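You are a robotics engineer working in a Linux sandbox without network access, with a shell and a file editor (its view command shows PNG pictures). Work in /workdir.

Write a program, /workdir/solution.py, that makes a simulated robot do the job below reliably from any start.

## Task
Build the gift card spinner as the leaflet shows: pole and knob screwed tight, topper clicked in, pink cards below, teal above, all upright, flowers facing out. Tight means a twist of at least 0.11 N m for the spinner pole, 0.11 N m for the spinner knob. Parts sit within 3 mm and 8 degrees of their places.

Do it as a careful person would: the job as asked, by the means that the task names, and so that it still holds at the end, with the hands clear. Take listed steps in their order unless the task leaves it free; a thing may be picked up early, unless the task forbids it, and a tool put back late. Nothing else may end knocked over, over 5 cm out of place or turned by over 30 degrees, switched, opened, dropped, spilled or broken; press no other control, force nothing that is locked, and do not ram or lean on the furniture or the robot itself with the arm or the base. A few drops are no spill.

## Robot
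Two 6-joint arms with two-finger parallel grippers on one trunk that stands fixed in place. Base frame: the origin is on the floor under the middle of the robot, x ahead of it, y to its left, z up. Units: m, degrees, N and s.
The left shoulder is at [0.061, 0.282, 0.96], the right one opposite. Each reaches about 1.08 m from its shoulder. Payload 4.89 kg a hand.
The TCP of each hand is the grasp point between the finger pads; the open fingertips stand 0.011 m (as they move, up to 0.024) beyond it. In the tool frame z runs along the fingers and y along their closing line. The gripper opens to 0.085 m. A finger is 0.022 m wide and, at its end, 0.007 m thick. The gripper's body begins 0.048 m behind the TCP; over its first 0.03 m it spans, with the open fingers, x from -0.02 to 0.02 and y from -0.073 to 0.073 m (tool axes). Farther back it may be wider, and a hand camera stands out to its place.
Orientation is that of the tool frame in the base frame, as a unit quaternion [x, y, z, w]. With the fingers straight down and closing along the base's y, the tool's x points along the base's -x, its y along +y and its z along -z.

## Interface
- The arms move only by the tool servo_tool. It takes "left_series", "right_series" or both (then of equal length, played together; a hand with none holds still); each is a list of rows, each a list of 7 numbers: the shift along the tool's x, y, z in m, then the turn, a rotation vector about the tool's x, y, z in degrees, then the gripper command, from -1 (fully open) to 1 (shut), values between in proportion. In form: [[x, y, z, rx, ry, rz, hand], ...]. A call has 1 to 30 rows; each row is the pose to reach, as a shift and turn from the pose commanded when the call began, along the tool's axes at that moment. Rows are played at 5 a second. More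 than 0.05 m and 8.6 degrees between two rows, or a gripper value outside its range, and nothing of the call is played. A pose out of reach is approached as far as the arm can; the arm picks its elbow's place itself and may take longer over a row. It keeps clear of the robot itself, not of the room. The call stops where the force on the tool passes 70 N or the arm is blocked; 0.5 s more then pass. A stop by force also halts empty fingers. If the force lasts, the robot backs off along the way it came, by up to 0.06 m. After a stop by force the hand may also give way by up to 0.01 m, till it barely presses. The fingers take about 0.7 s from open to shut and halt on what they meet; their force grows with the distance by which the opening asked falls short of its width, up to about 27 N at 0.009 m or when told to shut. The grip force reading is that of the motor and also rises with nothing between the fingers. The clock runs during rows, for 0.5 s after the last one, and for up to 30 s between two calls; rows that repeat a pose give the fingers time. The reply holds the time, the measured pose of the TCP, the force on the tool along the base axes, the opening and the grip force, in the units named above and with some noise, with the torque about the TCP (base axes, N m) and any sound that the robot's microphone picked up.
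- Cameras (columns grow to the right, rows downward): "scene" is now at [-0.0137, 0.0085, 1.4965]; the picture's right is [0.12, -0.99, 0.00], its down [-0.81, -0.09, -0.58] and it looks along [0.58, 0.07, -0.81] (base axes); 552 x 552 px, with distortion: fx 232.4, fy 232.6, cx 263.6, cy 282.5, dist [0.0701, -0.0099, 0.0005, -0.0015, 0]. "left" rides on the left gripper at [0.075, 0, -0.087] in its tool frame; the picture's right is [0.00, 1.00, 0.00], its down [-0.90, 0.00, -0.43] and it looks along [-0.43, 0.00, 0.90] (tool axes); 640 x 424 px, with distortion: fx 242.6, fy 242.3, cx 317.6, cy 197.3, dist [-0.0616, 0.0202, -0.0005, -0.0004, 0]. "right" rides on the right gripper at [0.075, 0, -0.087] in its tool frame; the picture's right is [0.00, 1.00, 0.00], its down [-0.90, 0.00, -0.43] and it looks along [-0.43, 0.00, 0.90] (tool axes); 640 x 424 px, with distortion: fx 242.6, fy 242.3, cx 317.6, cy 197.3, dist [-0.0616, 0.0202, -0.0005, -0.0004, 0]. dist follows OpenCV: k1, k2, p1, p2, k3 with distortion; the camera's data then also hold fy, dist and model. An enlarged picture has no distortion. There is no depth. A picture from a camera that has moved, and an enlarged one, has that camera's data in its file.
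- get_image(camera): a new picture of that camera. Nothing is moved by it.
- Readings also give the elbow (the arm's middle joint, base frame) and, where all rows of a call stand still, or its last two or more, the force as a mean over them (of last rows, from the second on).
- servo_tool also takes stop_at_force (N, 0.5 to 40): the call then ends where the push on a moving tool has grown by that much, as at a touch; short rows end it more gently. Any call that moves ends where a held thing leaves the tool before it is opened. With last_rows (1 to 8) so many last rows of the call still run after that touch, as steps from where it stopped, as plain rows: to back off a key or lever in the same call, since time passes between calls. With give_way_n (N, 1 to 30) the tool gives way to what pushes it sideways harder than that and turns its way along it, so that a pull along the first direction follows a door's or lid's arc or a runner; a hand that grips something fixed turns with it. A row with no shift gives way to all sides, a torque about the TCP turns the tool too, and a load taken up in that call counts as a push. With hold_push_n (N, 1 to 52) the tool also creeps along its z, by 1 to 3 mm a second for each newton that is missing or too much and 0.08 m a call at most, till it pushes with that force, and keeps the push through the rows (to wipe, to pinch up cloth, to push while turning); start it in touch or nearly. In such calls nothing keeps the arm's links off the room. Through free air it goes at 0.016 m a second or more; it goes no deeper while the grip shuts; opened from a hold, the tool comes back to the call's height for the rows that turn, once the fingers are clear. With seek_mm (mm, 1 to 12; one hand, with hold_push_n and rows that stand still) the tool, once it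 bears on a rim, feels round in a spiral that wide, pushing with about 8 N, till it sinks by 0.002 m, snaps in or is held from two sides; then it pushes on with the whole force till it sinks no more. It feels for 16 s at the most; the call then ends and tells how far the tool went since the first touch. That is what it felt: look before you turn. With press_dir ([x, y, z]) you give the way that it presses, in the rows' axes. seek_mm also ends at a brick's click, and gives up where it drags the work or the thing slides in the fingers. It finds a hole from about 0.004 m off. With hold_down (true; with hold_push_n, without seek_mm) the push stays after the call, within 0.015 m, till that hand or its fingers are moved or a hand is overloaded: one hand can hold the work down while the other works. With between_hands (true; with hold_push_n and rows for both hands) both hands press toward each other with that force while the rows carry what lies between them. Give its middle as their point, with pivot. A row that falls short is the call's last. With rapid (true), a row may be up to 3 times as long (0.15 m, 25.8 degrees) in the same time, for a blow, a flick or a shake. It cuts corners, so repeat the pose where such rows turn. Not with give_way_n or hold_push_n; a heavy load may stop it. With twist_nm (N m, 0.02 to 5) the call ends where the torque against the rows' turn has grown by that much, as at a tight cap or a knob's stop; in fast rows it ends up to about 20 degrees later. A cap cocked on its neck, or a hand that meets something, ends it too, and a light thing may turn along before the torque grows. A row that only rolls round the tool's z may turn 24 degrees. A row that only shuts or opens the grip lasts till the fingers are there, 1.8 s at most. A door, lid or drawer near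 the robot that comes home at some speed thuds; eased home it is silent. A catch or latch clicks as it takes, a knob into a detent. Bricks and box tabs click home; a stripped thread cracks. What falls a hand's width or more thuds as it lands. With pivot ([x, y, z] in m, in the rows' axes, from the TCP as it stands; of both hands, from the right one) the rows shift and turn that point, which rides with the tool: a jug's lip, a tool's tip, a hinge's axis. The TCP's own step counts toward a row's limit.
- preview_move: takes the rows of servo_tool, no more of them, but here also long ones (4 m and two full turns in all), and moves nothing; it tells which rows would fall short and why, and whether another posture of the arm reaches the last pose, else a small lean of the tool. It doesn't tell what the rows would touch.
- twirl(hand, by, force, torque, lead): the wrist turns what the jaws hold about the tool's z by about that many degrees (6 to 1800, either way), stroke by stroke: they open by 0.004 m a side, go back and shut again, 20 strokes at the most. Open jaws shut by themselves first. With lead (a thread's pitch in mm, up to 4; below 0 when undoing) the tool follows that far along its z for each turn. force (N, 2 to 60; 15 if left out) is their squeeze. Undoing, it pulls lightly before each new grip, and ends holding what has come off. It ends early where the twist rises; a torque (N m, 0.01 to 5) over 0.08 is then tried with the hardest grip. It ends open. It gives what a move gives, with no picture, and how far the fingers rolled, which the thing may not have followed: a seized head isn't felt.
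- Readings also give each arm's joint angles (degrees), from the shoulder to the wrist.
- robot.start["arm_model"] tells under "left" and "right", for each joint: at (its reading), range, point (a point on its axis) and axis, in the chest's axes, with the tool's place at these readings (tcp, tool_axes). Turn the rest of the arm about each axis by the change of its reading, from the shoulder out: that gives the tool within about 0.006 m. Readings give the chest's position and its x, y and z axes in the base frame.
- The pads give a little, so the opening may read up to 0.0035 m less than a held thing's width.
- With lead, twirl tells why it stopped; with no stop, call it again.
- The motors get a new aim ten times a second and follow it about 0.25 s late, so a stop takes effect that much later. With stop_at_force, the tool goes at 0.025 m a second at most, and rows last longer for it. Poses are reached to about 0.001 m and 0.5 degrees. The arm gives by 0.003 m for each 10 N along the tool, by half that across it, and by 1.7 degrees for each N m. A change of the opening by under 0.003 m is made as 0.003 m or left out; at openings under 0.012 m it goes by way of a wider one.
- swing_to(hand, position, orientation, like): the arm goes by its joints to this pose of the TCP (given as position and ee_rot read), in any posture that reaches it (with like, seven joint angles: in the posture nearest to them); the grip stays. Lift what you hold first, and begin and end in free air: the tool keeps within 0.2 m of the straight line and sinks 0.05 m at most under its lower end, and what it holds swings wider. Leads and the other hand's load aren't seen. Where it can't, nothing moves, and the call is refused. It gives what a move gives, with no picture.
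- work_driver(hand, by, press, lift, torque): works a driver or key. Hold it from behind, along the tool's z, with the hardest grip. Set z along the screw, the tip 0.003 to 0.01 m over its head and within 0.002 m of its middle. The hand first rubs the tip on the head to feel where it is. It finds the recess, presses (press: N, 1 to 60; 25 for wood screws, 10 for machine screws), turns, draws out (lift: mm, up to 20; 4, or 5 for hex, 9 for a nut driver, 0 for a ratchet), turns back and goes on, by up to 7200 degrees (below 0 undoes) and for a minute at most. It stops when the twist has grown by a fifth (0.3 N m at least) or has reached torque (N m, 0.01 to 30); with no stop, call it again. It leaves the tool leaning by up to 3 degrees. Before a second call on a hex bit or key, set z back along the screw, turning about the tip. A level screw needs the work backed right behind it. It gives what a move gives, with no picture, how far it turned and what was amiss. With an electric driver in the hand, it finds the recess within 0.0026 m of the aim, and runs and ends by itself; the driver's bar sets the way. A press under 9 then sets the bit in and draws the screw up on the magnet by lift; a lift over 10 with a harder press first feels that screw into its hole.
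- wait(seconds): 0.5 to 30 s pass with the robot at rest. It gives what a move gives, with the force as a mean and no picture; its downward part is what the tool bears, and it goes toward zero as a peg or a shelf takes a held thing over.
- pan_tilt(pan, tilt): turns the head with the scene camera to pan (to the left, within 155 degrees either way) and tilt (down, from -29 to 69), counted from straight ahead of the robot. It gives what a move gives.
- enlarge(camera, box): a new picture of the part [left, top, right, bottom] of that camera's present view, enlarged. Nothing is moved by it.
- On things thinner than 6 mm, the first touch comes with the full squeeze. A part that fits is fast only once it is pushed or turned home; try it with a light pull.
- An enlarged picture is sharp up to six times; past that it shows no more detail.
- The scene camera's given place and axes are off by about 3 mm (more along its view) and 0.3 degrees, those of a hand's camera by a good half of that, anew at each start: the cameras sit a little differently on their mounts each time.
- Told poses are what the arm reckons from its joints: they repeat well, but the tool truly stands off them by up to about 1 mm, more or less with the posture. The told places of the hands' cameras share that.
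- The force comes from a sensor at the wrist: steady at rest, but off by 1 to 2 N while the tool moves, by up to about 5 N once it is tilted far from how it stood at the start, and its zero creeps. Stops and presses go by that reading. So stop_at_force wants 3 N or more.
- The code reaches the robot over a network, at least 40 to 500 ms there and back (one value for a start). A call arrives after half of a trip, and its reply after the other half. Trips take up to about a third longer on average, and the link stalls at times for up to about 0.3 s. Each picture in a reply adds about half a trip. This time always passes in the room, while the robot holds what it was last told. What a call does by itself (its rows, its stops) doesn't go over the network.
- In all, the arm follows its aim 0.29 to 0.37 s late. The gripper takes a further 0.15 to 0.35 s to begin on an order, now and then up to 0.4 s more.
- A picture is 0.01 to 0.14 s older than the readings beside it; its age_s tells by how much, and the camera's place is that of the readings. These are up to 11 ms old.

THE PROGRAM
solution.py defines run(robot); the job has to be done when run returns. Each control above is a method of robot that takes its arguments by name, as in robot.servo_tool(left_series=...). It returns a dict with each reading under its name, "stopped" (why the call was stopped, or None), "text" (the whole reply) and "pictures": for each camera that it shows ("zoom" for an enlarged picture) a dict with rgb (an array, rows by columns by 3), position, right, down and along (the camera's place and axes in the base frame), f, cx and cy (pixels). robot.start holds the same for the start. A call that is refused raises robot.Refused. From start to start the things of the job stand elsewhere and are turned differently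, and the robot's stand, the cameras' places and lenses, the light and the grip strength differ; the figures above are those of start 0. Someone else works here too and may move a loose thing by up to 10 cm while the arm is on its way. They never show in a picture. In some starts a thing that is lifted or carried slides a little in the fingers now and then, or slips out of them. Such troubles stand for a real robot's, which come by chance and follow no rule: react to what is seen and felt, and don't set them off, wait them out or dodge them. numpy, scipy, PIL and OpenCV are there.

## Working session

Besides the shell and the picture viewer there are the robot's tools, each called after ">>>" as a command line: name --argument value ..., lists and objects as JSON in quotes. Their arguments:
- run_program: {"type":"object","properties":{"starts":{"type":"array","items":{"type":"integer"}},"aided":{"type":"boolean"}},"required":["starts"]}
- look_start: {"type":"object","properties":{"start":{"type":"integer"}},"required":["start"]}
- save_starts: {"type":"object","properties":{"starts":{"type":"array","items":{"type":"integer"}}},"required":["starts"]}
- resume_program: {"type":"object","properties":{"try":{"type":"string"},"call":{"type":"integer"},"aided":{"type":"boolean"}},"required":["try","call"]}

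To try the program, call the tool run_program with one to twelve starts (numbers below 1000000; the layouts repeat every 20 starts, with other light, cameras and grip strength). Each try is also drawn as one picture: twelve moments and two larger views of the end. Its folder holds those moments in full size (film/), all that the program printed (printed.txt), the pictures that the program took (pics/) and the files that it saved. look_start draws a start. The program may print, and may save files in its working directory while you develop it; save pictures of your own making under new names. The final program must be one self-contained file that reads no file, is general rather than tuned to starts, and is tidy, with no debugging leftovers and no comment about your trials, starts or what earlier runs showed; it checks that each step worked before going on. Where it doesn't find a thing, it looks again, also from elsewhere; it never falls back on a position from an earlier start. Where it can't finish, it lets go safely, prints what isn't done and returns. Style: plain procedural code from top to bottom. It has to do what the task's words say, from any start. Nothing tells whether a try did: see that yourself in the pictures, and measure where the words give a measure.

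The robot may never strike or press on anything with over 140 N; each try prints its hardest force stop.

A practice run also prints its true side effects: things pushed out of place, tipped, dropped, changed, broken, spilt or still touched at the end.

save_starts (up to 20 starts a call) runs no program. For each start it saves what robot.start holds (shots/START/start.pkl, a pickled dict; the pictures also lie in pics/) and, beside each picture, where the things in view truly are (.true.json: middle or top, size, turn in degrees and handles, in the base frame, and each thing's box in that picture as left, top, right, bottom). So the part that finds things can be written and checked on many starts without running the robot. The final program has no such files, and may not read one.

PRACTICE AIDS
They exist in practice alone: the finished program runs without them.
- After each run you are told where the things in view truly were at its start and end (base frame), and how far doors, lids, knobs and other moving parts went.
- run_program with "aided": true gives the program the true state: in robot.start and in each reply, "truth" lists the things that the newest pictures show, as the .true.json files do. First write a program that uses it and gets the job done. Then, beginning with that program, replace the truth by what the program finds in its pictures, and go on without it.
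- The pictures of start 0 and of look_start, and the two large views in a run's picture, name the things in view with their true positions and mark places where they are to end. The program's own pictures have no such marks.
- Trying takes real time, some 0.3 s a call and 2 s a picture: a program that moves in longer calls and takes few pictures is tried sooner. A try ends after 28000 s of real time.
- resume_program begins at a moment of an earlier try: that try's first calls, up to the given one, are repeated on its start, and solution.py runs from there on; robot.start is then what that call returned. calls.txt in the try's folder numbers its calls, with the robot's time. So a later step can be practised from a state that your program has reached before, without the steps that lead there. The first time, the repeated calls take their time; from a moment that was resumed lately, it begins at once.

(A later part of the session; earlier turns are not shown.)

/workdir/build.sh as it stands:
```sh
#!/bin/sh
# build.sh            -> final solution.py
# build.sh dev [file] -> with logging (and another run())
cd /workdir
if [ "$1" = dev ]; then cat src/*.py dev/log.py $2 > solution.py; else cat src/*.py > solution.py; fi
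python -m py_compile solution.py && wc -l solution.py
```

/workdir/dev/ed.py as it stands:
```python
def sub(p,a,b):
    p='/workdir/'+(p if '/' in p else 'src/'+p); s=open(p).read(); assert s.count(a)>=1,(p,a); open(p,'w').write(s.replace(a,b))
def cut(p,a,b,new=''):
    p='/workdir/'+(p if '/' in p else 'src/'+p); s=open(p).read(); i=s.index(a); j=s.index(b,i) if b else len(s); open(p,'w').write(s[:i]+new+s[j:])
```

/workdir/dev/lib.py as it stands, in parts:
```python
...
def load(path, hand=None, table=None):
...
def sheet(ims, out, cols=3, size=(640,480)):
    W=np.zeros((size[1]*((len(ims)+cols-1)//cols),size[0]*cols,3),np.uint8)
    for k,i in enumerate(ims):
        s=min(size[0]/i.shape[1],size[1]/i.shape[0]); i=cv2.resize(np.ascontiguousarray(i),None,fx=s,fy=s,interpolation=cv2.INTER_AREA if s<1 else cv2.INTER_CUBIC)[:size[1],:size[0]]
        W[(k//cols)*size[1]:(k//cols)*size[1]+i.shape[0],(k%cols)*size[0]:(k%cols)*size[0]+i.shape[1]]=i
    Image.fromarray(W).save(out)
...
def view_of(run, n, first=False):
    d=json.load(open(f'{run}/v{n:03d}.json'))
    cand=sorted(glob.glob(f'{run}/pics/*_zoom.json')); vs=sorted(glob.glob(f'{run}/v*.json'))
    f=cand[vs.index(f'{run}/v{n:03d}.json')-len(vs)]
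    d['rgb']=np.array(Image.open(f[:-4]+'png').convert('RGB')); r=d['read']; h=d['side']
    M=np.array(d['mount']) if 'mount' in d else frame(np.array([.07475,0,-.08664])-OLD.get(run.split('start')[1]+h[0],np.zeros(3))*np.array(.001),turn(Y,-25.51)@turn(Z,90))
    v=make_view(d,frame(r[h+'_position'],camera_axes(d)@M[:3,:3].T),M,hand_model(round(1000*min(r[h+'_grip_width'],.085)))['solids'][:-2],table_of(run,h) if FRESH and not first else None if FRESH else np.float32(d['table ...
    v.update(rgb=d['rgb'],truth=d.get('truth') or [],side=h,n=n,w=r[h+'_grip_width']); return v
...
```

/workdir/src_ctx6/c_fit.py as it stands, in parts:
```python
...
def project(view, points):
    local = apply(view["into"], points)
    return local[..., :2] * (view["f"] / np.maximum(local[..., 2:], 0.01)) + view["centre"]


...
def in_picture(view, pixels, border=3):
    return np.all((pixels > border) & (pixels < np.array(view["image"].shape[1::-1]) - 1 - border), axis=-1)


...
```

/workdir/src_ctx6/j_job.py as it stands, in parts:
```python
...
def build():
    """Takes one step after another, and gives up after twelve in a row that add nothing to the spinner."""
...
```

```bash
cd /workdir; cat dev/show.py; cat dev/lib.py | head -70; for s in 41 49; do echo == $s; grep -h -E "TROUBLE|DROP|CARRY|search (ring|knob|carousel)|in place" runs/017_start$s/log.txt | cut -c1-200 | sed -E 's/\[([0-9]+, )+[0-9]+\] //' | head -44; done
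```

```text
# show.py run n n n ... : the views with the fits made on them
exec(open('/workdir/dev/lib.py').read())
ims=[]
for a in sys.argv[1:]:
    if '_' in a: run='runs/'+a; F=fits_of(run); continue
    n=int(a); v=view_of(run,n); last={}
    for f in F:
        if n in f['views']:
            for i in f['which']: last[i]=(f['before'][i]['kind'],np.array(f['motion'])@np.array(f['before'][i]['pose']))
    im=np.ascontiguousarray(draw(v,list(last.values()),2,None,1.25)); cv2.putText(im,f'{run[9:]} {n}',(5,40),0,1.3,(255,255,255),3); ims.append(im)
c=min(3,len(ims)) if len(ims)!=4 else 2
sheet(ims,'m.png',c,(600,440) if c>2 else (860,600))
import glob, json, sys, time
from PIL import Image
for _f in sorted(glob.glob('/workdir/src/*.py')):
    exec(compile(open(_f).read(), _f, 'exec'))
np.set_printoptions(precision=4, suppress=True, linewidth=160)
NAMES={'spinner foot':'foot','bearing ring':'ring','card carousel':'carousel','spinner pole':'pole','spinner knob':'knob','price topper':'topper','gift card pack':'card','slotted card holder':'holder'}
def load(path, hand=None, table=None):
    d=json.load(open(path+'.json')); d['rgb']=np.array(Image.open(path+'.png').convert('RGB'))
    if 'read' in d:
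        r=d['read']
        hand=hand or min(HANDS,key=lambda h:np.linalg.norm(np.array(r[h+'_position'])-d['position']))
        tool=frame(r[hand+'_position'],Rotation.from_quat(r[hand+'_ee_rot']).as_matrix()); w=r[hand+'_grip_width']
    else: tool=frame([0,0,5]); w=.085
    v=make_view(d,tool,w,table); v['rgb']=d['rgb']; v['truth']=d.get('truth') or []; v['name']=path; v['side']=hand; v['w']=w
    return v
def tpose(t, kind=None):
    kind=kind or NAMES[t['name']]; c=np.array(t['centre']); yaw=t['yaw']
    if kind in('card','pink','teal'): return frame([c[0],c[1],c[2]-.038],turn(Z,yaw-90))
    if kind=='holder': return frame([c[0],c[1],TABLE],turn(Z,yaw-90))
    if t['tilt']<10: return frame([c[0],c[1],t['foot_top_z'][0]],turn(Z,yaw))
    if kind=='knob': R=turn(Z,yaw+180)@turn(Y,90); return frame(c-R@[0,0,.018],R)
    if kind=='topper': R=turn(Z,yaw-90)@turn(Y,96); return frame(c-R@[0,0,.0275],R)
def draw(v, items, sc=2, crop=None, gain=1.0):
    im=np.clip(v['rgb'].astype(np.float32)*gain,0,255).astype(np.uint8)
    im=cv2.resize(im,None,fx=sc,fy=sc,interpolation=cv2.INTER_CUBIC); allp=[]
    for kind,pose in items:
        e=outline(MODELS[kind],pose,v,[(MODELS[k]['solids'],p) for k,p in items if p is not pose])
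        if not len(e['points']): continue
        p=(project(v,e['points'])+.5)*sc-.5; allp.append(p)
        for q,r in zip(p,e['rim']): cv2.circle(im,(int(round(q[0])),int(round(q[1]))),2,(0,255,0) if r else (255,255,0),-1)
    if crop and allp:
        p=np.vstack(allp); lo=np.maximum(p.min(0)-crop,0).astype(int); hi=(p.max(0)+crop).astype(int); im=im[lo[1]:hi[1],lo[0]:hi[0]]
    return im[::-1,::-1]
def sheet(ims, out, cols=3, size=(640,480)):
    W=np.zeros((size[1]*((len(ims)+cols-1)//cols),size[0]*cols,3),np.uint8)
    for k,i in enumerate(ims):
        s=min(size[0]/i.shape[1],size[1]/i.shape[0]); i=cv2.resize(np.ascontiguousarray(i),None,fx=s,fy=s,interpolation=cv2.INTER_AREA if s<1 else cv2.INTER_CUBIC)[:size[1],:size[0]]
        W[(k//cols)*size[1]:(k//cols)*size[1]+i.shape[0],(k%cols)*size[0]:(k%cols)*size[0]+i.shape[1]]=i
    Image.fromarray(W).save(out)
FRESH=True
@functools.cache
def table_of(run,h):
    for f in sorted(glob.glob(f'{run}/v*.json')):
        if json.load(open(f))['side']==h: return view_of(run,int(f[-8:-5]),True)['table_colour']
def view_of(run, n, first=False):
    d=json.load(open(f'{run}/v{n:03d}.json'))
    cand=sorted(glob.glob(f'{run}/pics/*_zoom.json')); vs=sorted(glob.glob(f'{run}/v*.json'))
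    f=cand[vs.index(f'{run}/v{n:03d}.json')-len(vs)]
    d['rgb']=np.array(Image.open(f[:-4]+'png').convert('RGB')); r=d['read']; h=d['side']
    M=np.array(d['mount']) if 'mount' in d else frame(np.array([.07475,0,-.08664])-OLD.get(run.split('start')[1]+h[0],np.zeros(3))*np.array(.001),turn(Y,-25.51)@turn(Z,90))
    v=make_view(d,frame(r[h+'_position'],camera_axes(d)@M[:3,:3].T),M,hand_model(round(1000*min(r[h+'_grip_width'],.085)))['solids'][:-2],table_of(run,h) if FRESH and not first else None if FRESH else np.float32(d['table']))
    v.update(rgb=d['rgb'],truth=d.get('truth') or [],side=h,n=n,w=r[h+'_grip_width']); return v
def fits_of(run):
    F=[json.loads(l) for l in open(run+'/fits.jsonl')]
    for f in F: f.update({k:np.array(f[k]) for k in('pose','start','motion') if k in f})
    return F
def ruled(im, x0, y0, px, step=5):
    im=np.ascontiguousarray(np.clip(im,0,255).astype(np.uint8))
    for x in range(int(np.ceil(x0)),int(x0+im.shape[1]/px)+1):
        u=int((x-x0)*px); cv2.line(im,(u,0),(u,im.shape[0] if x%step==0 else 8),(255,0,0),1)
        if x%step==0: cv2.putText(im,str(x),(u+2,24),0,.5,(0,255,0),1)
    for y in range(int(np.ceil(y0)),int(y0+im.shape[0]/px)+1):
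        u=int((y-y0)*px); cv2.line(im,(0,u),(im.shape[1] if y%step==0 else 8,u),(255,0,0),1)
        if y%step==0: cv2.putText(im,str(y),(10,u-2),0,.5,(0,255,0),1)
    return im
OLD={'0l':(-.2,.91,-1.4),'0r':(1.93,.05,-1.3),'3l':(2.6,.35,-1.48),'3r':(1.53,.79,-1.9),'7l':(2.65,.67,-1.8),'7r':(-1.5,.18,3.9),'8l':(1.5,1.7,.23),'8r':(-.45,.65,.5),'12l':(-.57,-1.1,1.27),'12r':(-.48,.07,3.2),'10l':(1.28,-1.16,-1.2),'10r':(.92,.28,1.8)}
import pickle
def restore(run,n):
    STATE.clear(); STATE.update(refuted=[],variants=itertools.cycle((0,1,-1))); STATE.update(pickle.load(open(f'/workdir/runs/{run}/s{n:03d}.pkl','rb')))
== 41
[36 70s]   search carousel [([0.684, 0.322, 0.757], 0.55, '1'), ([0.647, 0.079, 0.757], 0.55, '0'), ([0.717, 0.42, 0.757], 0.19, '104')]
[36 70s]   search ring [([0.551, 0.21, 0.746], 0.59, '0'), ([0.609, -0.05, 0.755], 0.39, '266')]
[36 70s]   search knob [([0.659, 0.199, 0.754], 0.7, '1'), ([0.821, -0.108, 0.754], 0.42, '346')]
[36 70s] CARRY carousel loose right (0.6470 0.0791 0.7789 y27.2 p0.0) -> table (0.7110 -0.1110 0.7789 y0.0 p0.0) cost 1.5
[46 116s] DROP carousel (0.7110 -0.1110 0.8246 y0.0 p-0.2) axis [array([0.833, 0.112])]
[47 118s] TROUBLE next_step forced drop
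[76 173s]   search carousel [([0.711, -0.111, 0.757], 0.54, '1'), ([0.923, -0.59, 0.757], 0.17, '523'), ([0.781, 0.289, 0.757], 0.17, '103')]
[76 173s] CARRY foot loose left (0.8332 0.1118 0.8004 y0.0 p0.0) -> table (0.6840 0.0780 0.8004 y-30.0 p0.0) cost 1.7
[88 210s] DROP foot (0.7081 0.0833 0.8908 y-25.3 p0.0) axis [array([0.834, 0.112])]
[89 212s] TROUBLE next_step forced drop
[117 265s] CARRY foot loose left (0.7565 0.0937 0.8004 y-30.0 p0.0) -> table (0.6840 0.0780 0.8004 y-30.0 p0.0) cost 1.5
[128 299s] DROP foot (0.6836 0.0780 0.8903 y-30.3 p0.2) axis [array([0.757, 0.093])]
[129 301s] TROUBLE next_step forced drop
[131 304s] CARRY foot held left (0.7568 0.0935 0.8006 y-30.3 p0.2) -> table (0.6836 0.0780 0.8006 y-30.3 p0.2) cost 0.7
[135 310s] TROUBLE next_step the foot meets something over the table
[140 319s] DROP foot (0.5857 0.2780 1.0801 y0.1 p3.6) axis [array([0.683, 0.078])]
[141 321s] TROUBLE next_step forced drop
[168 369s]   search ring [([0.606, -0.052, 0.755], 0.41, '263'), ([0.594, -0.084, 0.755], 0.38, '292')]
[168 369s]   search knob [([0.756, 0.114, 0.754], 0.74, '1'), ([1.143, -0.41, 0.754], 0.17, '651')]
[168 369s] CARRY foot loose left (0.5651 0.2304 0.8004 y0.0 p0.0) -> table (0.6030 0.1680 0.8004 y0.0 p0.0) cost 1.3
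[186 414s] CARRY ring loose left (0.6121 -0.0375 0.7673 y-111.8 p30.0) -> table (0.8370 0.1803 0.7612 y90.0 p-60.0) cost 18.1
[190 447s] TROUBLE next_step the ring is not where it was
[218 502s]   search ring [([0.571, -0.013, 0.755], 0.45, '219'), ([0.551, -0.049, 0.755], 0.43, '253')]
[218 502s] CARRY ring loose left (0.5760 0.0017 0.7673 y-109.8 p30.0) -> table (0.8370 0.1803 0.7612 y90.0 p-60.0) cost 18.8
[223 542s] TROUBLE next_step the ring is not where it was
[252 598s]   search ring [([0.555, -0.048, 0.755], 0.37, '252'), ([0.529, 0.21, 0.755], 0.35, '13')]
[252 598s] CARRY ring loose left (0.5570 -0.0449 0.7673 y-90.0 p-30.0) -> table (0.8328 0.1673 0.7673 y45.0 p-30.0) cost 40.2
[262 640s] TROUBLE next_step the jaws read 0.015 m on the ring
[264 643s] CARRY ring loose left (0.5538 -0.0463 0.7665 y-106.5 p-40.0) -> table (0.8381 0.1698 0.7665 y-120.0 p-40.0) cost 36.4
[272 668s] TROUBLE next_step the jaws read 0.036 m on the ring
[275 672s] TROUBLE next_step no hand can take the ring anywhere
[304 727s]   search ring [([0.53, 0.21, 0.755], 0.42, '12')]
[304 727s] CARRY foot loose left (0.6004 0.1671 0.8004 y0.0 p0.0) -> table (0.6300 0.1320 0.8004 y0.0 p0.0) cost 1.3
[321 769s] CARRY ring loose left (0.5172 0.2172 0.7673 y-30.3 p30.0) -> table (0.8162 0.2327 0.7612 y60.0 p-60.0) cost 11.7
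[327 783s] TROUBLE next_step the ring is not seen between the fingers
[330 787s] CARRY ring loose left (0.5149 0.2133 0.7673 y-24.8 p30.0) -> table (0.8162 0.2327 0.7612 y60.0 p-60.0) cost 11.7
[336 799s] TROUBLE next_step the ring is not seen between the fingers
[339 804s] CARRY ring loose left (0.5138 0.2115 0.7673 y-19.3 p30.0) -> table (0.8162 0.2327 0.7612 y60.0 p-60.0) cost 11.7
[345 815s] TROUBLE next_step the ring is not seen between the fingers
    if _LOG['troubles'] > MOST_TROUBLES: raise RuntimeError('dev: too many troubles')
== 49
[36 70s]   search carousel [([0.567, -0.238, 0.757], 0.58, '1'), ([0.569, 0.084, 0.757], 0.57, '1'), ([0.671, 0.078, 0.757], 0.18, '103')]
[36 70s]   search ring [([0.695, 0.17, 0.746], 0.65, '0'), ([0.714, -0.277, 0.755], 0.43, '448')]
[36 70s]   search knob [([0.747, 0.113, 0.754], 0.72, '0'), ([0.771, -0.309, 0.754], 0.39, '423')]
[36 70s] CARRY foot loose right (0.7671 -0.0378 0.8004 y30.0 p0.0) -> table (0.7290 -0.0120 0.8004 y30.0 p0.0) cost 1.7
[45 111s] DROP foot (0.7289 -0.0118 0.8455 y29.7 p-0.1) axis [array([ 0.768, -0.037])]
[46 113s] TROUBLE next_step forced drop
[75 170s] CARRY foot loose right (0.7448 -0.0224 0.8004 y30.0 p0.0) -> table (0.7290 -0.0120 0.8004 y30.0 p0.0) cost 1.6
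[84 197s] DROP foot (0.7291 -0.0116 0.8302 y30.0 p-0.3) axis [array([ 0.744, -0.021])]
[85 199s] TROUBLE next_step forced drop
[87 202s] CARRY foot held right (0.7443 -0.0204 0.8002 y30.0 p-0.3) -> table (0.7291 -0.0116 0.8002 y30.0 p-0.3) cost 0.8
[97 220s] CARRY ring loose left (0.6953 0.1697 0.7670 y0.0 p0.0) -> SPINNER (0.7290 -0.0120 0.7830 y-30.0 p0.0) cost 4.8
[109 252s] DROP ring (0.7289 -0.0120 0.8542 y-29.8 p0.1) axis [array([ 0.729, -0.012])]
[110 254s] TROUBLE next_step forced drop
[138 310s]   search ring [([0.68, -0.284, 0.746], 0.33, '276'), ([0.449, 0.506, 0.746], 0.19, '589')]
[138 310s] TROUBLE next_step no hand can take the ring anywhere
[166 373s]   search ring [([0.679, -0.285, 0.746], 0.17, '278')]
[192 430s]   search ring [([0.912, -0.1, 0.755], 0.33, '204'), ([0.672, -0.29, 0.755], 0.21, '284')
[192 430s] TROUBLE next_step no hand can take the ring anywhere
[220 490s]   search ring [([0.714, -0.277, 0.755], 0.38, '265'), ([0.448, 0.5, 0.746], 0.17, '583')]
[220 490s] CARRY ring loose right (0.7282 -0.2710 0.7673 y-158.2 p30.0) -> table (0.6193 -0.1138 0.7612 y150.0 p-60.0) cost 19.7
[225 532s] TROUBLE next_step the ring is not where it was
[256 598s]   search ring [([0.713, -0.278, 0.755], 0.21, '267'), ([0.679, -0.285, 0.746], 0.17, '277')]
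[282 654s]   search ring [([0.672, -0.29, 0.755], 0.21, '284'), ([0.912, -0.093, 0.755], 0.16, '201
[308 712s]   search ring [([0.681, -0.29, 0.746],
[308 712s] TROUBLE next_step not to be found: ring
[336 771s]   search ring [([0.712, -0.279, 0.755], 0.18, '267'), ([0.679, -0.284, 0.746], 0.16, '277')]
[362 826s]   search ring [([0.711, -0.275, 0.755], 0.26, '264'), ([0.673, -0.29, 0.755], 0.21, '284
[362 826s] CARRY ring loose right (0.7248 -0.2692 0.7673 y-157.1 p30.0) -> table (0.6103 -0.1048 0.7612 y150.0 p-60.0) cost 15.9
[367 867s] TROUBLE next_step the ring is not where it was
[398 935s]   search ring [([0.449, 0.507, 0.746], 0.19, '590'), ([0.389, 0.615, 0.746], 0.17, '713')]
[424 994s]   search ring [([0.389, 0.615, 0.746], 0.17, '713'), ([0.679, -0.284, 0.746], 0.16, '277
[450 1049s]   search ring []
[450 1049s] TROUBLE next_step not to be found: ring
[478 1110s]   search ring [([0.714, -0.277, 0.755], 0.19, '265'), ([0.458, 0.511, 0.746], 0.18, '589')]
[504 1168s]   search ring [([0.679, -0.284, 0.746], 0.16, '277')]
[530 1223s]   search ring []
[530 1223s] TROUBLE next_step not to be found: ring
[558 1284s]   search ring [([0.449, 0.506, 0.746], 0.18, '589'), ([0.68, -0.284, 0.746], 0.17, '276')]
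[584 1342s]   search ring [([0.679, -0.284, 0.746], 0.15, '277')]
[610 1397s]   search ring [([0.68, -0.29, 0.746],
[610 1397s] TROUBLE next_step not to be found: ring
[638 1458s]   search ring [([0.68, -0.284, 0.746], 0.17, '277')]
[664 1515s]   search ring [([0.679, -0.284, 0.746], 0.16, '277')]
[690 1571s]   search ring []
```

```bash
cd /workdir && export OMP_NUM_THREADS=1 OPENBLAS_NUM_THREADS=1; grep -h -E "in place|search foot" runs/017_start49/log.txt | cut -c1-200 | head -8; sed -n '/^\[128 /,/^\[168 /p' runs/017_start41/log.txt | cut -c1-170 | head -24; echo; grep -h -E "TROUBLE|DROP|CARRY car|search (carousel)|in place|fit loose car" runs/017_start45/log.txt | cut -c1-200 | sed -E 's/\[([0-9]+, )+[0-9]+\] //' | sed -n '4,22p'; grep -B8 -A3 "meets some" runs/017_start48/log.txt | cut -c1-170
```

```text
[36 70s]   search foot [14, 16, 18, 21, 23, 27, 29, 31, 34, 36] [([0.767, -0.038, 0.78], 0.62, '3'), ([0.702, 0.748, 0.78], 0.16, '788')]
[75 170s]   search foot [53, 55, 57, 60, 62, 66, 68, 70, 73, 75] [([0.745, -0.022, 0.78], 0.6, '4'), ([0.715, 0.754, 0.78], 0.13, '774')]
[138 310s]   search foot [116, 118, 120, 123, 125, 129, 131, 133, 136, 138] [([0.729, -0.013, 0.78], 0.63, '4'), ([0.81, -0.31, 0.78], 0.11, '309')]
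[166 373s]   search foot [144, 146, 148, 151, 153, 157, 159, 161, 164, 166] [([0.728, -0.012, 0.78], 0.63, '3'), ([0.711, 0.756, 0.78], 0.15, '768')]
[220 490s]   search foot [198, 200, 202, 205, 207, 211, 213, 215, 218, 220] [([0.728, -0.012, 0.78], 0.64, '3'), ([0.812, -0.324, 0.78], 0.11, '323')]
[256 598s]   search foot [234, 236, 238, 241, 243, 247, 249, 251, 254, 256] [([0.728, -0.012, 0.78], 0.63, '3'), ([0.994, 0.75, 0.78], 0.16, '807')]
[398 935s]   search foot [376, 378, 380, 383, 385, 389, 391, 393, 396, 398] [([0.727, -0.012, 0.78], 0.64, '3'), ([0.797, -0.31, 0.78], 0.11, '306')]
[128 299s]    reply servo_tool ['heard: thud'] 
[128 299s] DROP foot (0.6836 0.0780 0.8903 y-30.3 p0.2) axis [array([0.757, 0.093])]
[129 301s] TROUBLE next_step forced drop
[131 304s] CARRY foot held left (0.7568 0.0935 0.8006 y-30.3 p0.2) -> table (0.6836 0.0780 0.8006 y-30.3 p0.2) cost 0.7
[133 306s]   fit held foot v133 (0.6833 0.0783 0.7703 x0.0 t1.2/-118) d [-0.0 0.5 -0.0] 1.3deg mark 0.16 true[-3.9 2.4 -33.3] t0
[133 306s]   fit held foot v133 (0.6798 0.0797 0.7651 x0.0 t0.1/43) d [3.7 0.0 5.2] 0.0deg mark 0.23 true[-0.9 0.2 -28.1] t0
[133 306s]   fit held foot v133 (0.6796 0.0795 0.7651 x0.0 t0.6/56) d [0.0 -0.3 -0.0] 0.4deg mark 0.24 true[-0.9 0.2 -28.1] t0
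[133 306s]   fit held foot v133 (0.6793 0.0800 0.7566 x0.1 t3.0/-28) d [4.3 0.0 13.7] 3.0deg mark 0.29 true[-2.2 1.0 -19.6] t0
[133 306s]   fit held foot v133 (0.6793 0.0799 0.7566 x0.1 t3.0/-31) d [0.0 -0.1 0.0] 0.2deg mark 0.28 true[-2.1 1.1 -19.6] t0
[135 310s]    reply servo_tool ['stopped in row 4 (left hand): TOUCH'] 
[135 310s]   play {'stop_at_force': 14} off [0.1 -0.0 34.3] F [1.0, 0.1, -8.9] M [-0.07, 0.04, 0.0]
[135 310s] TROUBLE next_step the foot meets something over the table
[140 319s]    reply servo_tool ['heard: thud'] 
[140 319s] DROP foot (0.5857 0.2780 1.0801 y0.1 p3.6) axis [array([0.683, 0.078])]
[141 321s] TROUBLE next_step forced drop
[168 369s]   fit loose carousel v150 (0.6875 0.3218 0.7400 x70.3 t0.0/0) d [3.9 -0.4 0.0] 1.0deg mark 0.65! true[0.5 0.2 0.0] t0

[66 166s]   fit loose carousel v66 (0.5959 -0.2985 0.7400 x3.4 t0.0/0) d [0.2 -0.3 0.0] 0.1deg mark 0.55 true[0.1 -0.5 0.0] t0
[79 192s]   fit loose carousel v79 (0.5776 -0.1133 0.7680 x30.0 t0.0/0) d [0.2 -0.4 0.0] 0.1deg mark 0.60 true[-0.6 -0.7 0.0] t0
[79 192s]   fit loose carousel v79 (0.5776 -0.1133 0.7680 x30.0 t0.0/0) d [0.0 0.0 0.0] 0.0deg mark 0.60 true[-0.6 -0.7 -0.0] t0
[79 192s]   fit loose carousel v79 (0.5776 -0.1133 0.7680 x30.0 t0.0/0) d [0.0 0.0 -0.0] 0.0deg mark 0.60! true[-0.6 -0.7 -0.0] t0
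[120 394s] DROP pink (0.6096 0.0033 0.8945 y-103.9 p10.1) axis [array([ 0.577, -0.113])]
[121 395s] TROUBLE next_step forced drop
[150 457s]   fit loose carousel v137 (0.6272 0.1007 0.7400 x16.5 t0.0/0) d [0.1 -0.2 0.0] 0.0deg mark 0.62! true[0.8 0.3 0.0] t0
[150 457s]   in place pink [('(0.6219 -0.0891 0.7581 x29.8 t0.0/0)', 0.22), ('(0.5514 -0.0700 0.7654 x119.8 t0.0/0)', 0.21), ('(0.5322 -0.1405 0.7671 x-150.2 t0.0/0)', 0.25), ('(0.6028 -0.1597 0.7644 
[226 625s] CARRY carousel loose right (0.6271 0.1009 0.7789 y16.5 p0.0) -> SPINNER (0.5761 -0.1124 0.9219 y29.5 p0.0) cost 2.1
[230 638s]   fit loose carousel v230 (0.6285 0.1019 0.7400 x16.9 t0.0/0) d [1.4 1.0 0.0] 0.4deg mark 0.56 true[-0.5 -0.9 0.0] t0
[233 643s]   fit loose carousel v233 (0.6281 0.1017 0.7400 x16.9 t0.0/0) d [-0.3 -0.3 0.0] 0.1deg mark 0.56 true[-0.1 -0.7 0.0] t0
[237 654s] DROP carousel (0.5974 -0.0253 0.9961 y24.4 p0.2) axis [array([ 0.576, -0.112])]
[238 656s] TROUBLE next_step forced drop
[267 721s]   search carousel [([0.736, -0.011, 0.757], 0.32, '1'), ([0.428, -0.573, 0.757], 0.19, '483'), ([0.38, -0.078, 0.757], 0.15, '201')]
[267 721s]   in place carousel [('(0.5763 -0.1147 0.8824 x92.6 t0.0/0)', 0.15)]
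[267 721s] CARRY carousel loose right (0.7363 -0.0109 0.7789 y24.9 p0.0) -> SPINNER (0.5763 -0.1147 0.9219 y29.5 p0.0) cost 2.2
[271 736s]   fit loose carousel v271 (0.7395 -0.0127 0.7400 x24.9 t0.0/0) d [3.2 -1.8 0.0] 0.0deg mark 0.21 true[-3.5 0.7 0.0] t180
[271 736s] TROUBLE next_step the carousel is not where it was
[301 806s]   search carousel [([0.777, 0.009, 0.757], 0.19, '46'), ([0.936, 0.613, 0.757], 0.17, '656'), ([0.81, -0.733, 0.757], 0.15, '662')]
[285 767s]   grip 0.0559 29.8 F [-0.4, -4.0, 2.3]
[289 780s]   fit held pink v289 (0.5673 0.4363 0.7783 x-27.4 t0.5/-19) d [0.5 0.0 -0.0] 0.1deg mark 0.74 true[-0.7 -1.1 -0.5] t179
[289 780s]   fit held pink v289 (0.5676 0.4361 0.7781 x-27.3 t0.5/-20) d [0.4 0.0 0.4] 0.1deg mark 0.75 true[-1.0 -0.9 -0.2] t179
[289 780s]   fit held pink v289 (0.5675 0.4360 0.7781 x-27.5 t0.5/-7) d [-0.0 -0.1 0.0] 0.2deg mark 0.75 true[-1.0 -0.9 -0.2] t179
[289 780s]   fit held pink v289 (0.5676 0.4361 0.7782 x-27.2 t0.5/146) d [0.3 0.0 0.4] 1.0deg mark 0.74 true[-0.5 -1.2 -0.3] t179
[289 780s]   fit held pink v289 (0.5676 0.4359 0.7782 x-27.8 t0.7/117) d [0.0 -0.1 -0.0] 0.6deg mark 0.74 true[-0.5 -1.3 -0.3] t179
[291 784s]    reply servo_tool ['stopped in row 8 (left hand): TOUCH'] 
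[291 784s]   play {'stop_at_force': 4} off [-0.1 -0.2 17.1] F [-0.9, -1.1, 0.5] M [0.19, -0.02, 0.13]
[291 784s] TROUBLE next_step the pink meets something over the table
[294 791s] DROP pink (0.5520 0.4450 0.9955 y-27.9 p40.0) axis [array([0.713, 0.02 ])]
[295 792s] TROUBLE next_step forced drop
[322 844s]   search foot [300, 302, 304, 307, 309, 313, 315, 317, 320, 322] [([0.715, 0.02, 0.78], 0.45, '3'), ([0.862, 0.094, 0.78], 0.21, '164')]
```

```bash
cd /workdir && export OMP_NUM_THREADS=1 OPENBLAS_NUM_THREADS=1
grep -h DROP runs/017_*/log.txt | awk '{print $4}' | sort | uniq -c | tr '\n' ' '; grep -h -E "DROP|search carousel" runs/017_start43/log.txt | cut -c1-220 | head -4; ls runs/017_start43/s*.pkl | head -8 | tr '\n' ' '; python3 - <<'E'
import json,glob
exec(open('dev/lib.py').read())
run='runs/017_start43'
ns=[int(f[-8:-5]) for f in sorted(glob.glob(run+'/v???.json'))]
ns=[n for n in ns if n>85][:14]; print(ns)
d=json.load(open(f'{run}/v{ns[5]:03d}.json'))
print([t for t in d['truth'] if 'carousel' in t['name']])
E
```

```text
      4 carousel       5 foot       6 knob       6 pink       2 pole       1 ring [36 72s]   search carousel [14, 16, 18, 21, 23, 27, 29, 31, 34, 36] [([0.67, -0.053, 0.757], 0.56, '1'), ([0.757, 0.139, 0.757], 0.54, '1'), ([0.582, 0.006, 0.757], 0.19, '105')]
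[114 270s] DROP carousel (0.7279 -0.0119 0.8810 y30.0 p-0.0) axis [array([ 0.728, -0.012])]
[144 332s]   search carousel [122, 124, 126, 129, 131, 135, 137, 139, 142, 144] [([0.809, 0.661, 0.757], 0.18, '524'), ([1.0, 0.664, 0.757], 0.14, '577'), ([0.39, 0.747, 0.757], 0.0, '709')]
[170 394s]   search carousel [122, 124, 126, 129, 131, 135, 137, 139, 142, 144, 148, 150, 152, 155, 157, 161, 163, 165, 168, 170] [([0.716, 0.236, 0.757], 0.18, '104'), ([0.809, 0.661, 0.757], 0.18, '524'), ([1.015, 0.67
runs/017_start43/s010.pkl runs/017_start43/s051.pkl runs/017_start43/s065.pkl runs/017_start43/s082.pkl runs/017_start43/s101.pkl runs/017_start43/s118.pkl runs/017_start43/s198.pkl runs/017_start43/s278.pkl [88, 93, 94, 100, 101, 107, 110, 122, 124, 126, 129, 131, 135, 137]
[{'name': 'card carousel', 'centre': [0.757, 0.14, 0.757], 'size': [0.118, 0.118, 0.034], 'yaw': 113.0, 'tilt': 0, 'foot_top_z': [0.74, 0.774]}, {'name': 'card carousel', 'centre': [0.638, -0.173, 0.757], 'size': [0.118, 0.118, 0.034], 'yaw': 89.0, 'tilt': 0, 'foot_top_z': [0.74, 0.774]}]
```

```bash
cd /workdir && export OMP_NUM_THREADS=1 OPENBLAS_NUM_THREADS=1; python3 - <<'E'
import json,glob
exec(open('dev/lib.py').read())
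run='runs/017_start43'; ims=[]
for n in (122,124,126,131,135,144):
    v=view_of(run,n); t=[t for t in v['truth'] if 'carousel' in t['name'] and t['centre'][2]>.77]
    if n==122: print(t, v['rgb'].shape, v['f'])
    p=project(v,np.array([.722,-.052,.78])).astype(int); r=110
    im=np.pad(v['rgb'],((r,r),(r,r),(0,0)))[max(p[1],0):p[1]+2*r,max(p[0],0):p[0]+2*r][::-1,::-1]
    if im.size: ims.append(im)
sheet(ims,'m.png',3,(400,400))
E
```

```text
[{'name': 'card carousel', 'centre': [0.722, -0.052, 0.78], 'size': [0.118, 0.118, 0.034], 'yaw': 107.0, 'tilt': 13, 'foot_top_z': [0.745, 0.814]}] (422, 640, 3) 344.1
```

View /workdir/m.png

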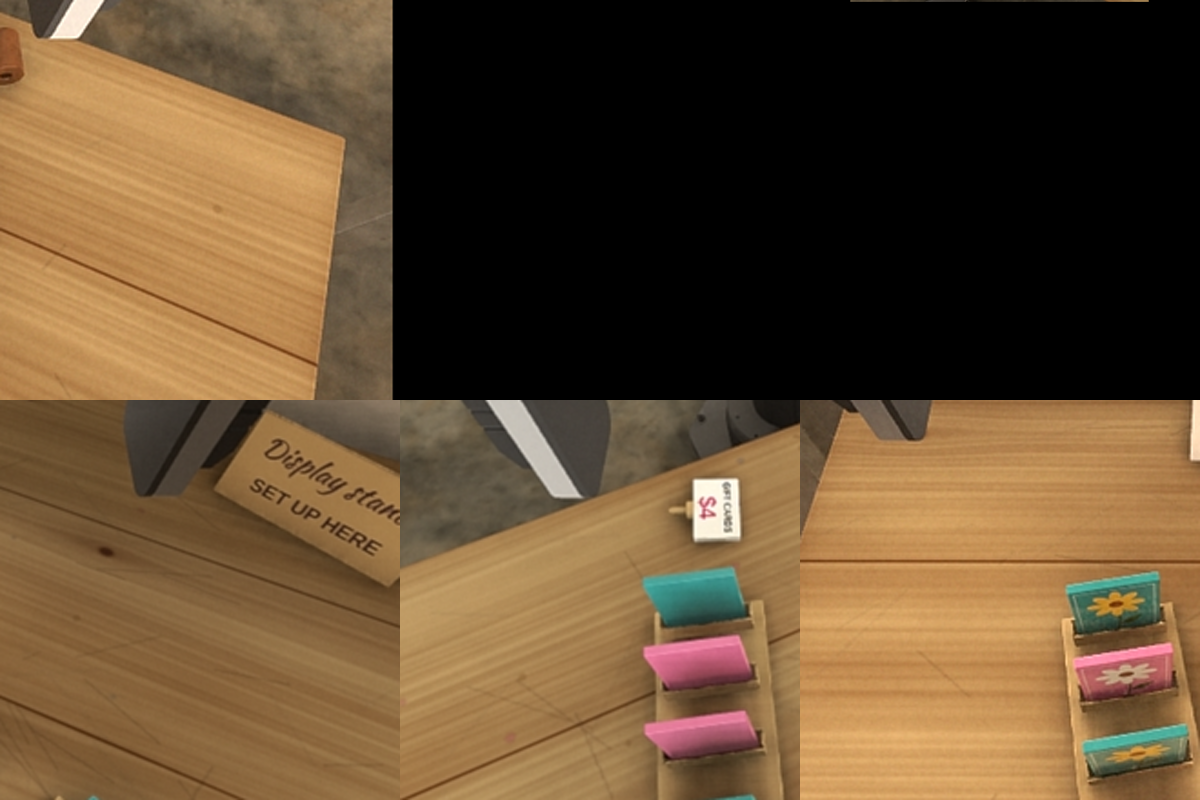

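```bash
cd /workdir && export OMP_NUM_THREADS=1 OPENBLAS_NUM_THREADS=1; ls runs/017_start43/pics | wc -l; ls runs/017_start43/pics/*zoom.json | wc -l; ls runs/017_start43/v*.json | wc -l; ls runs/017_start43/pics | head -12 | tr '\n' ' '; ls runs/017_start43/pics | tail -3; ls runs/016_start37/pics/*zoom.json | wc -l; ls runs/016_start37/v*.json | wc -l
```

```text
728
361
361
000_left.json 000_left.png 000_right.json 000_right.png 000_scene.json 000_scene.png 005_zoom.json 005_zoom.png 006_zoom.json 006_zoom.png 011_zoom.json 011_zoom.png 995_zoom.png
997_zoom.json
997_zoom.png
125
125
```

```bash
cd /workdir && export OMP_NUM_THREADS=1 OPENBLAS_NUM_THREADS=1; python3 - <<'E'
exec(open('dev/ed.py').read())
sub('dev/lib.py',"""cand=sorted(glob.glob(f'{run}/pics/*_zoom.json')); vs=sorted(glob.glob(f'{run}/v*.json'))""","""cand=sorted(glob.glob(f'{run}/pics/*_zoom.json'),key=lambda f:(len(f),f)); vs=sorted(glob.glob(f'{run}/v*.json'),key=lambda f:(len(f),f))""")
sub('dev/lib.py',"for f in sorted(glob.glob(f'{run}/v*.json')):","for f in sorted(glob.glob(f'{run}/v???.json')):")
E
python3 - <<'E'
import json,glob
exec(open('dev/lib.py').read())
run='runs/017_start43'; ims=[]
for n in (122,124,126,129,131,135,137,139,142,144):
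    v=view_of(run,n)
    p=project(v,np.array([.722,-.052,.78])).astype(int); r=110
    if not in_picture(v,p): continue
    im=np.pad(v['rgb'],((r,r),(r,r),(0,0)))[max(p[1],0):p[1]+2*r,max(p[0],0):p[0]+2*r][::-1,::-1]
    if im.size: ims.append(im)
sheet(ims,'m.png',3,(330,330))
E
```

```text
(no output)
```

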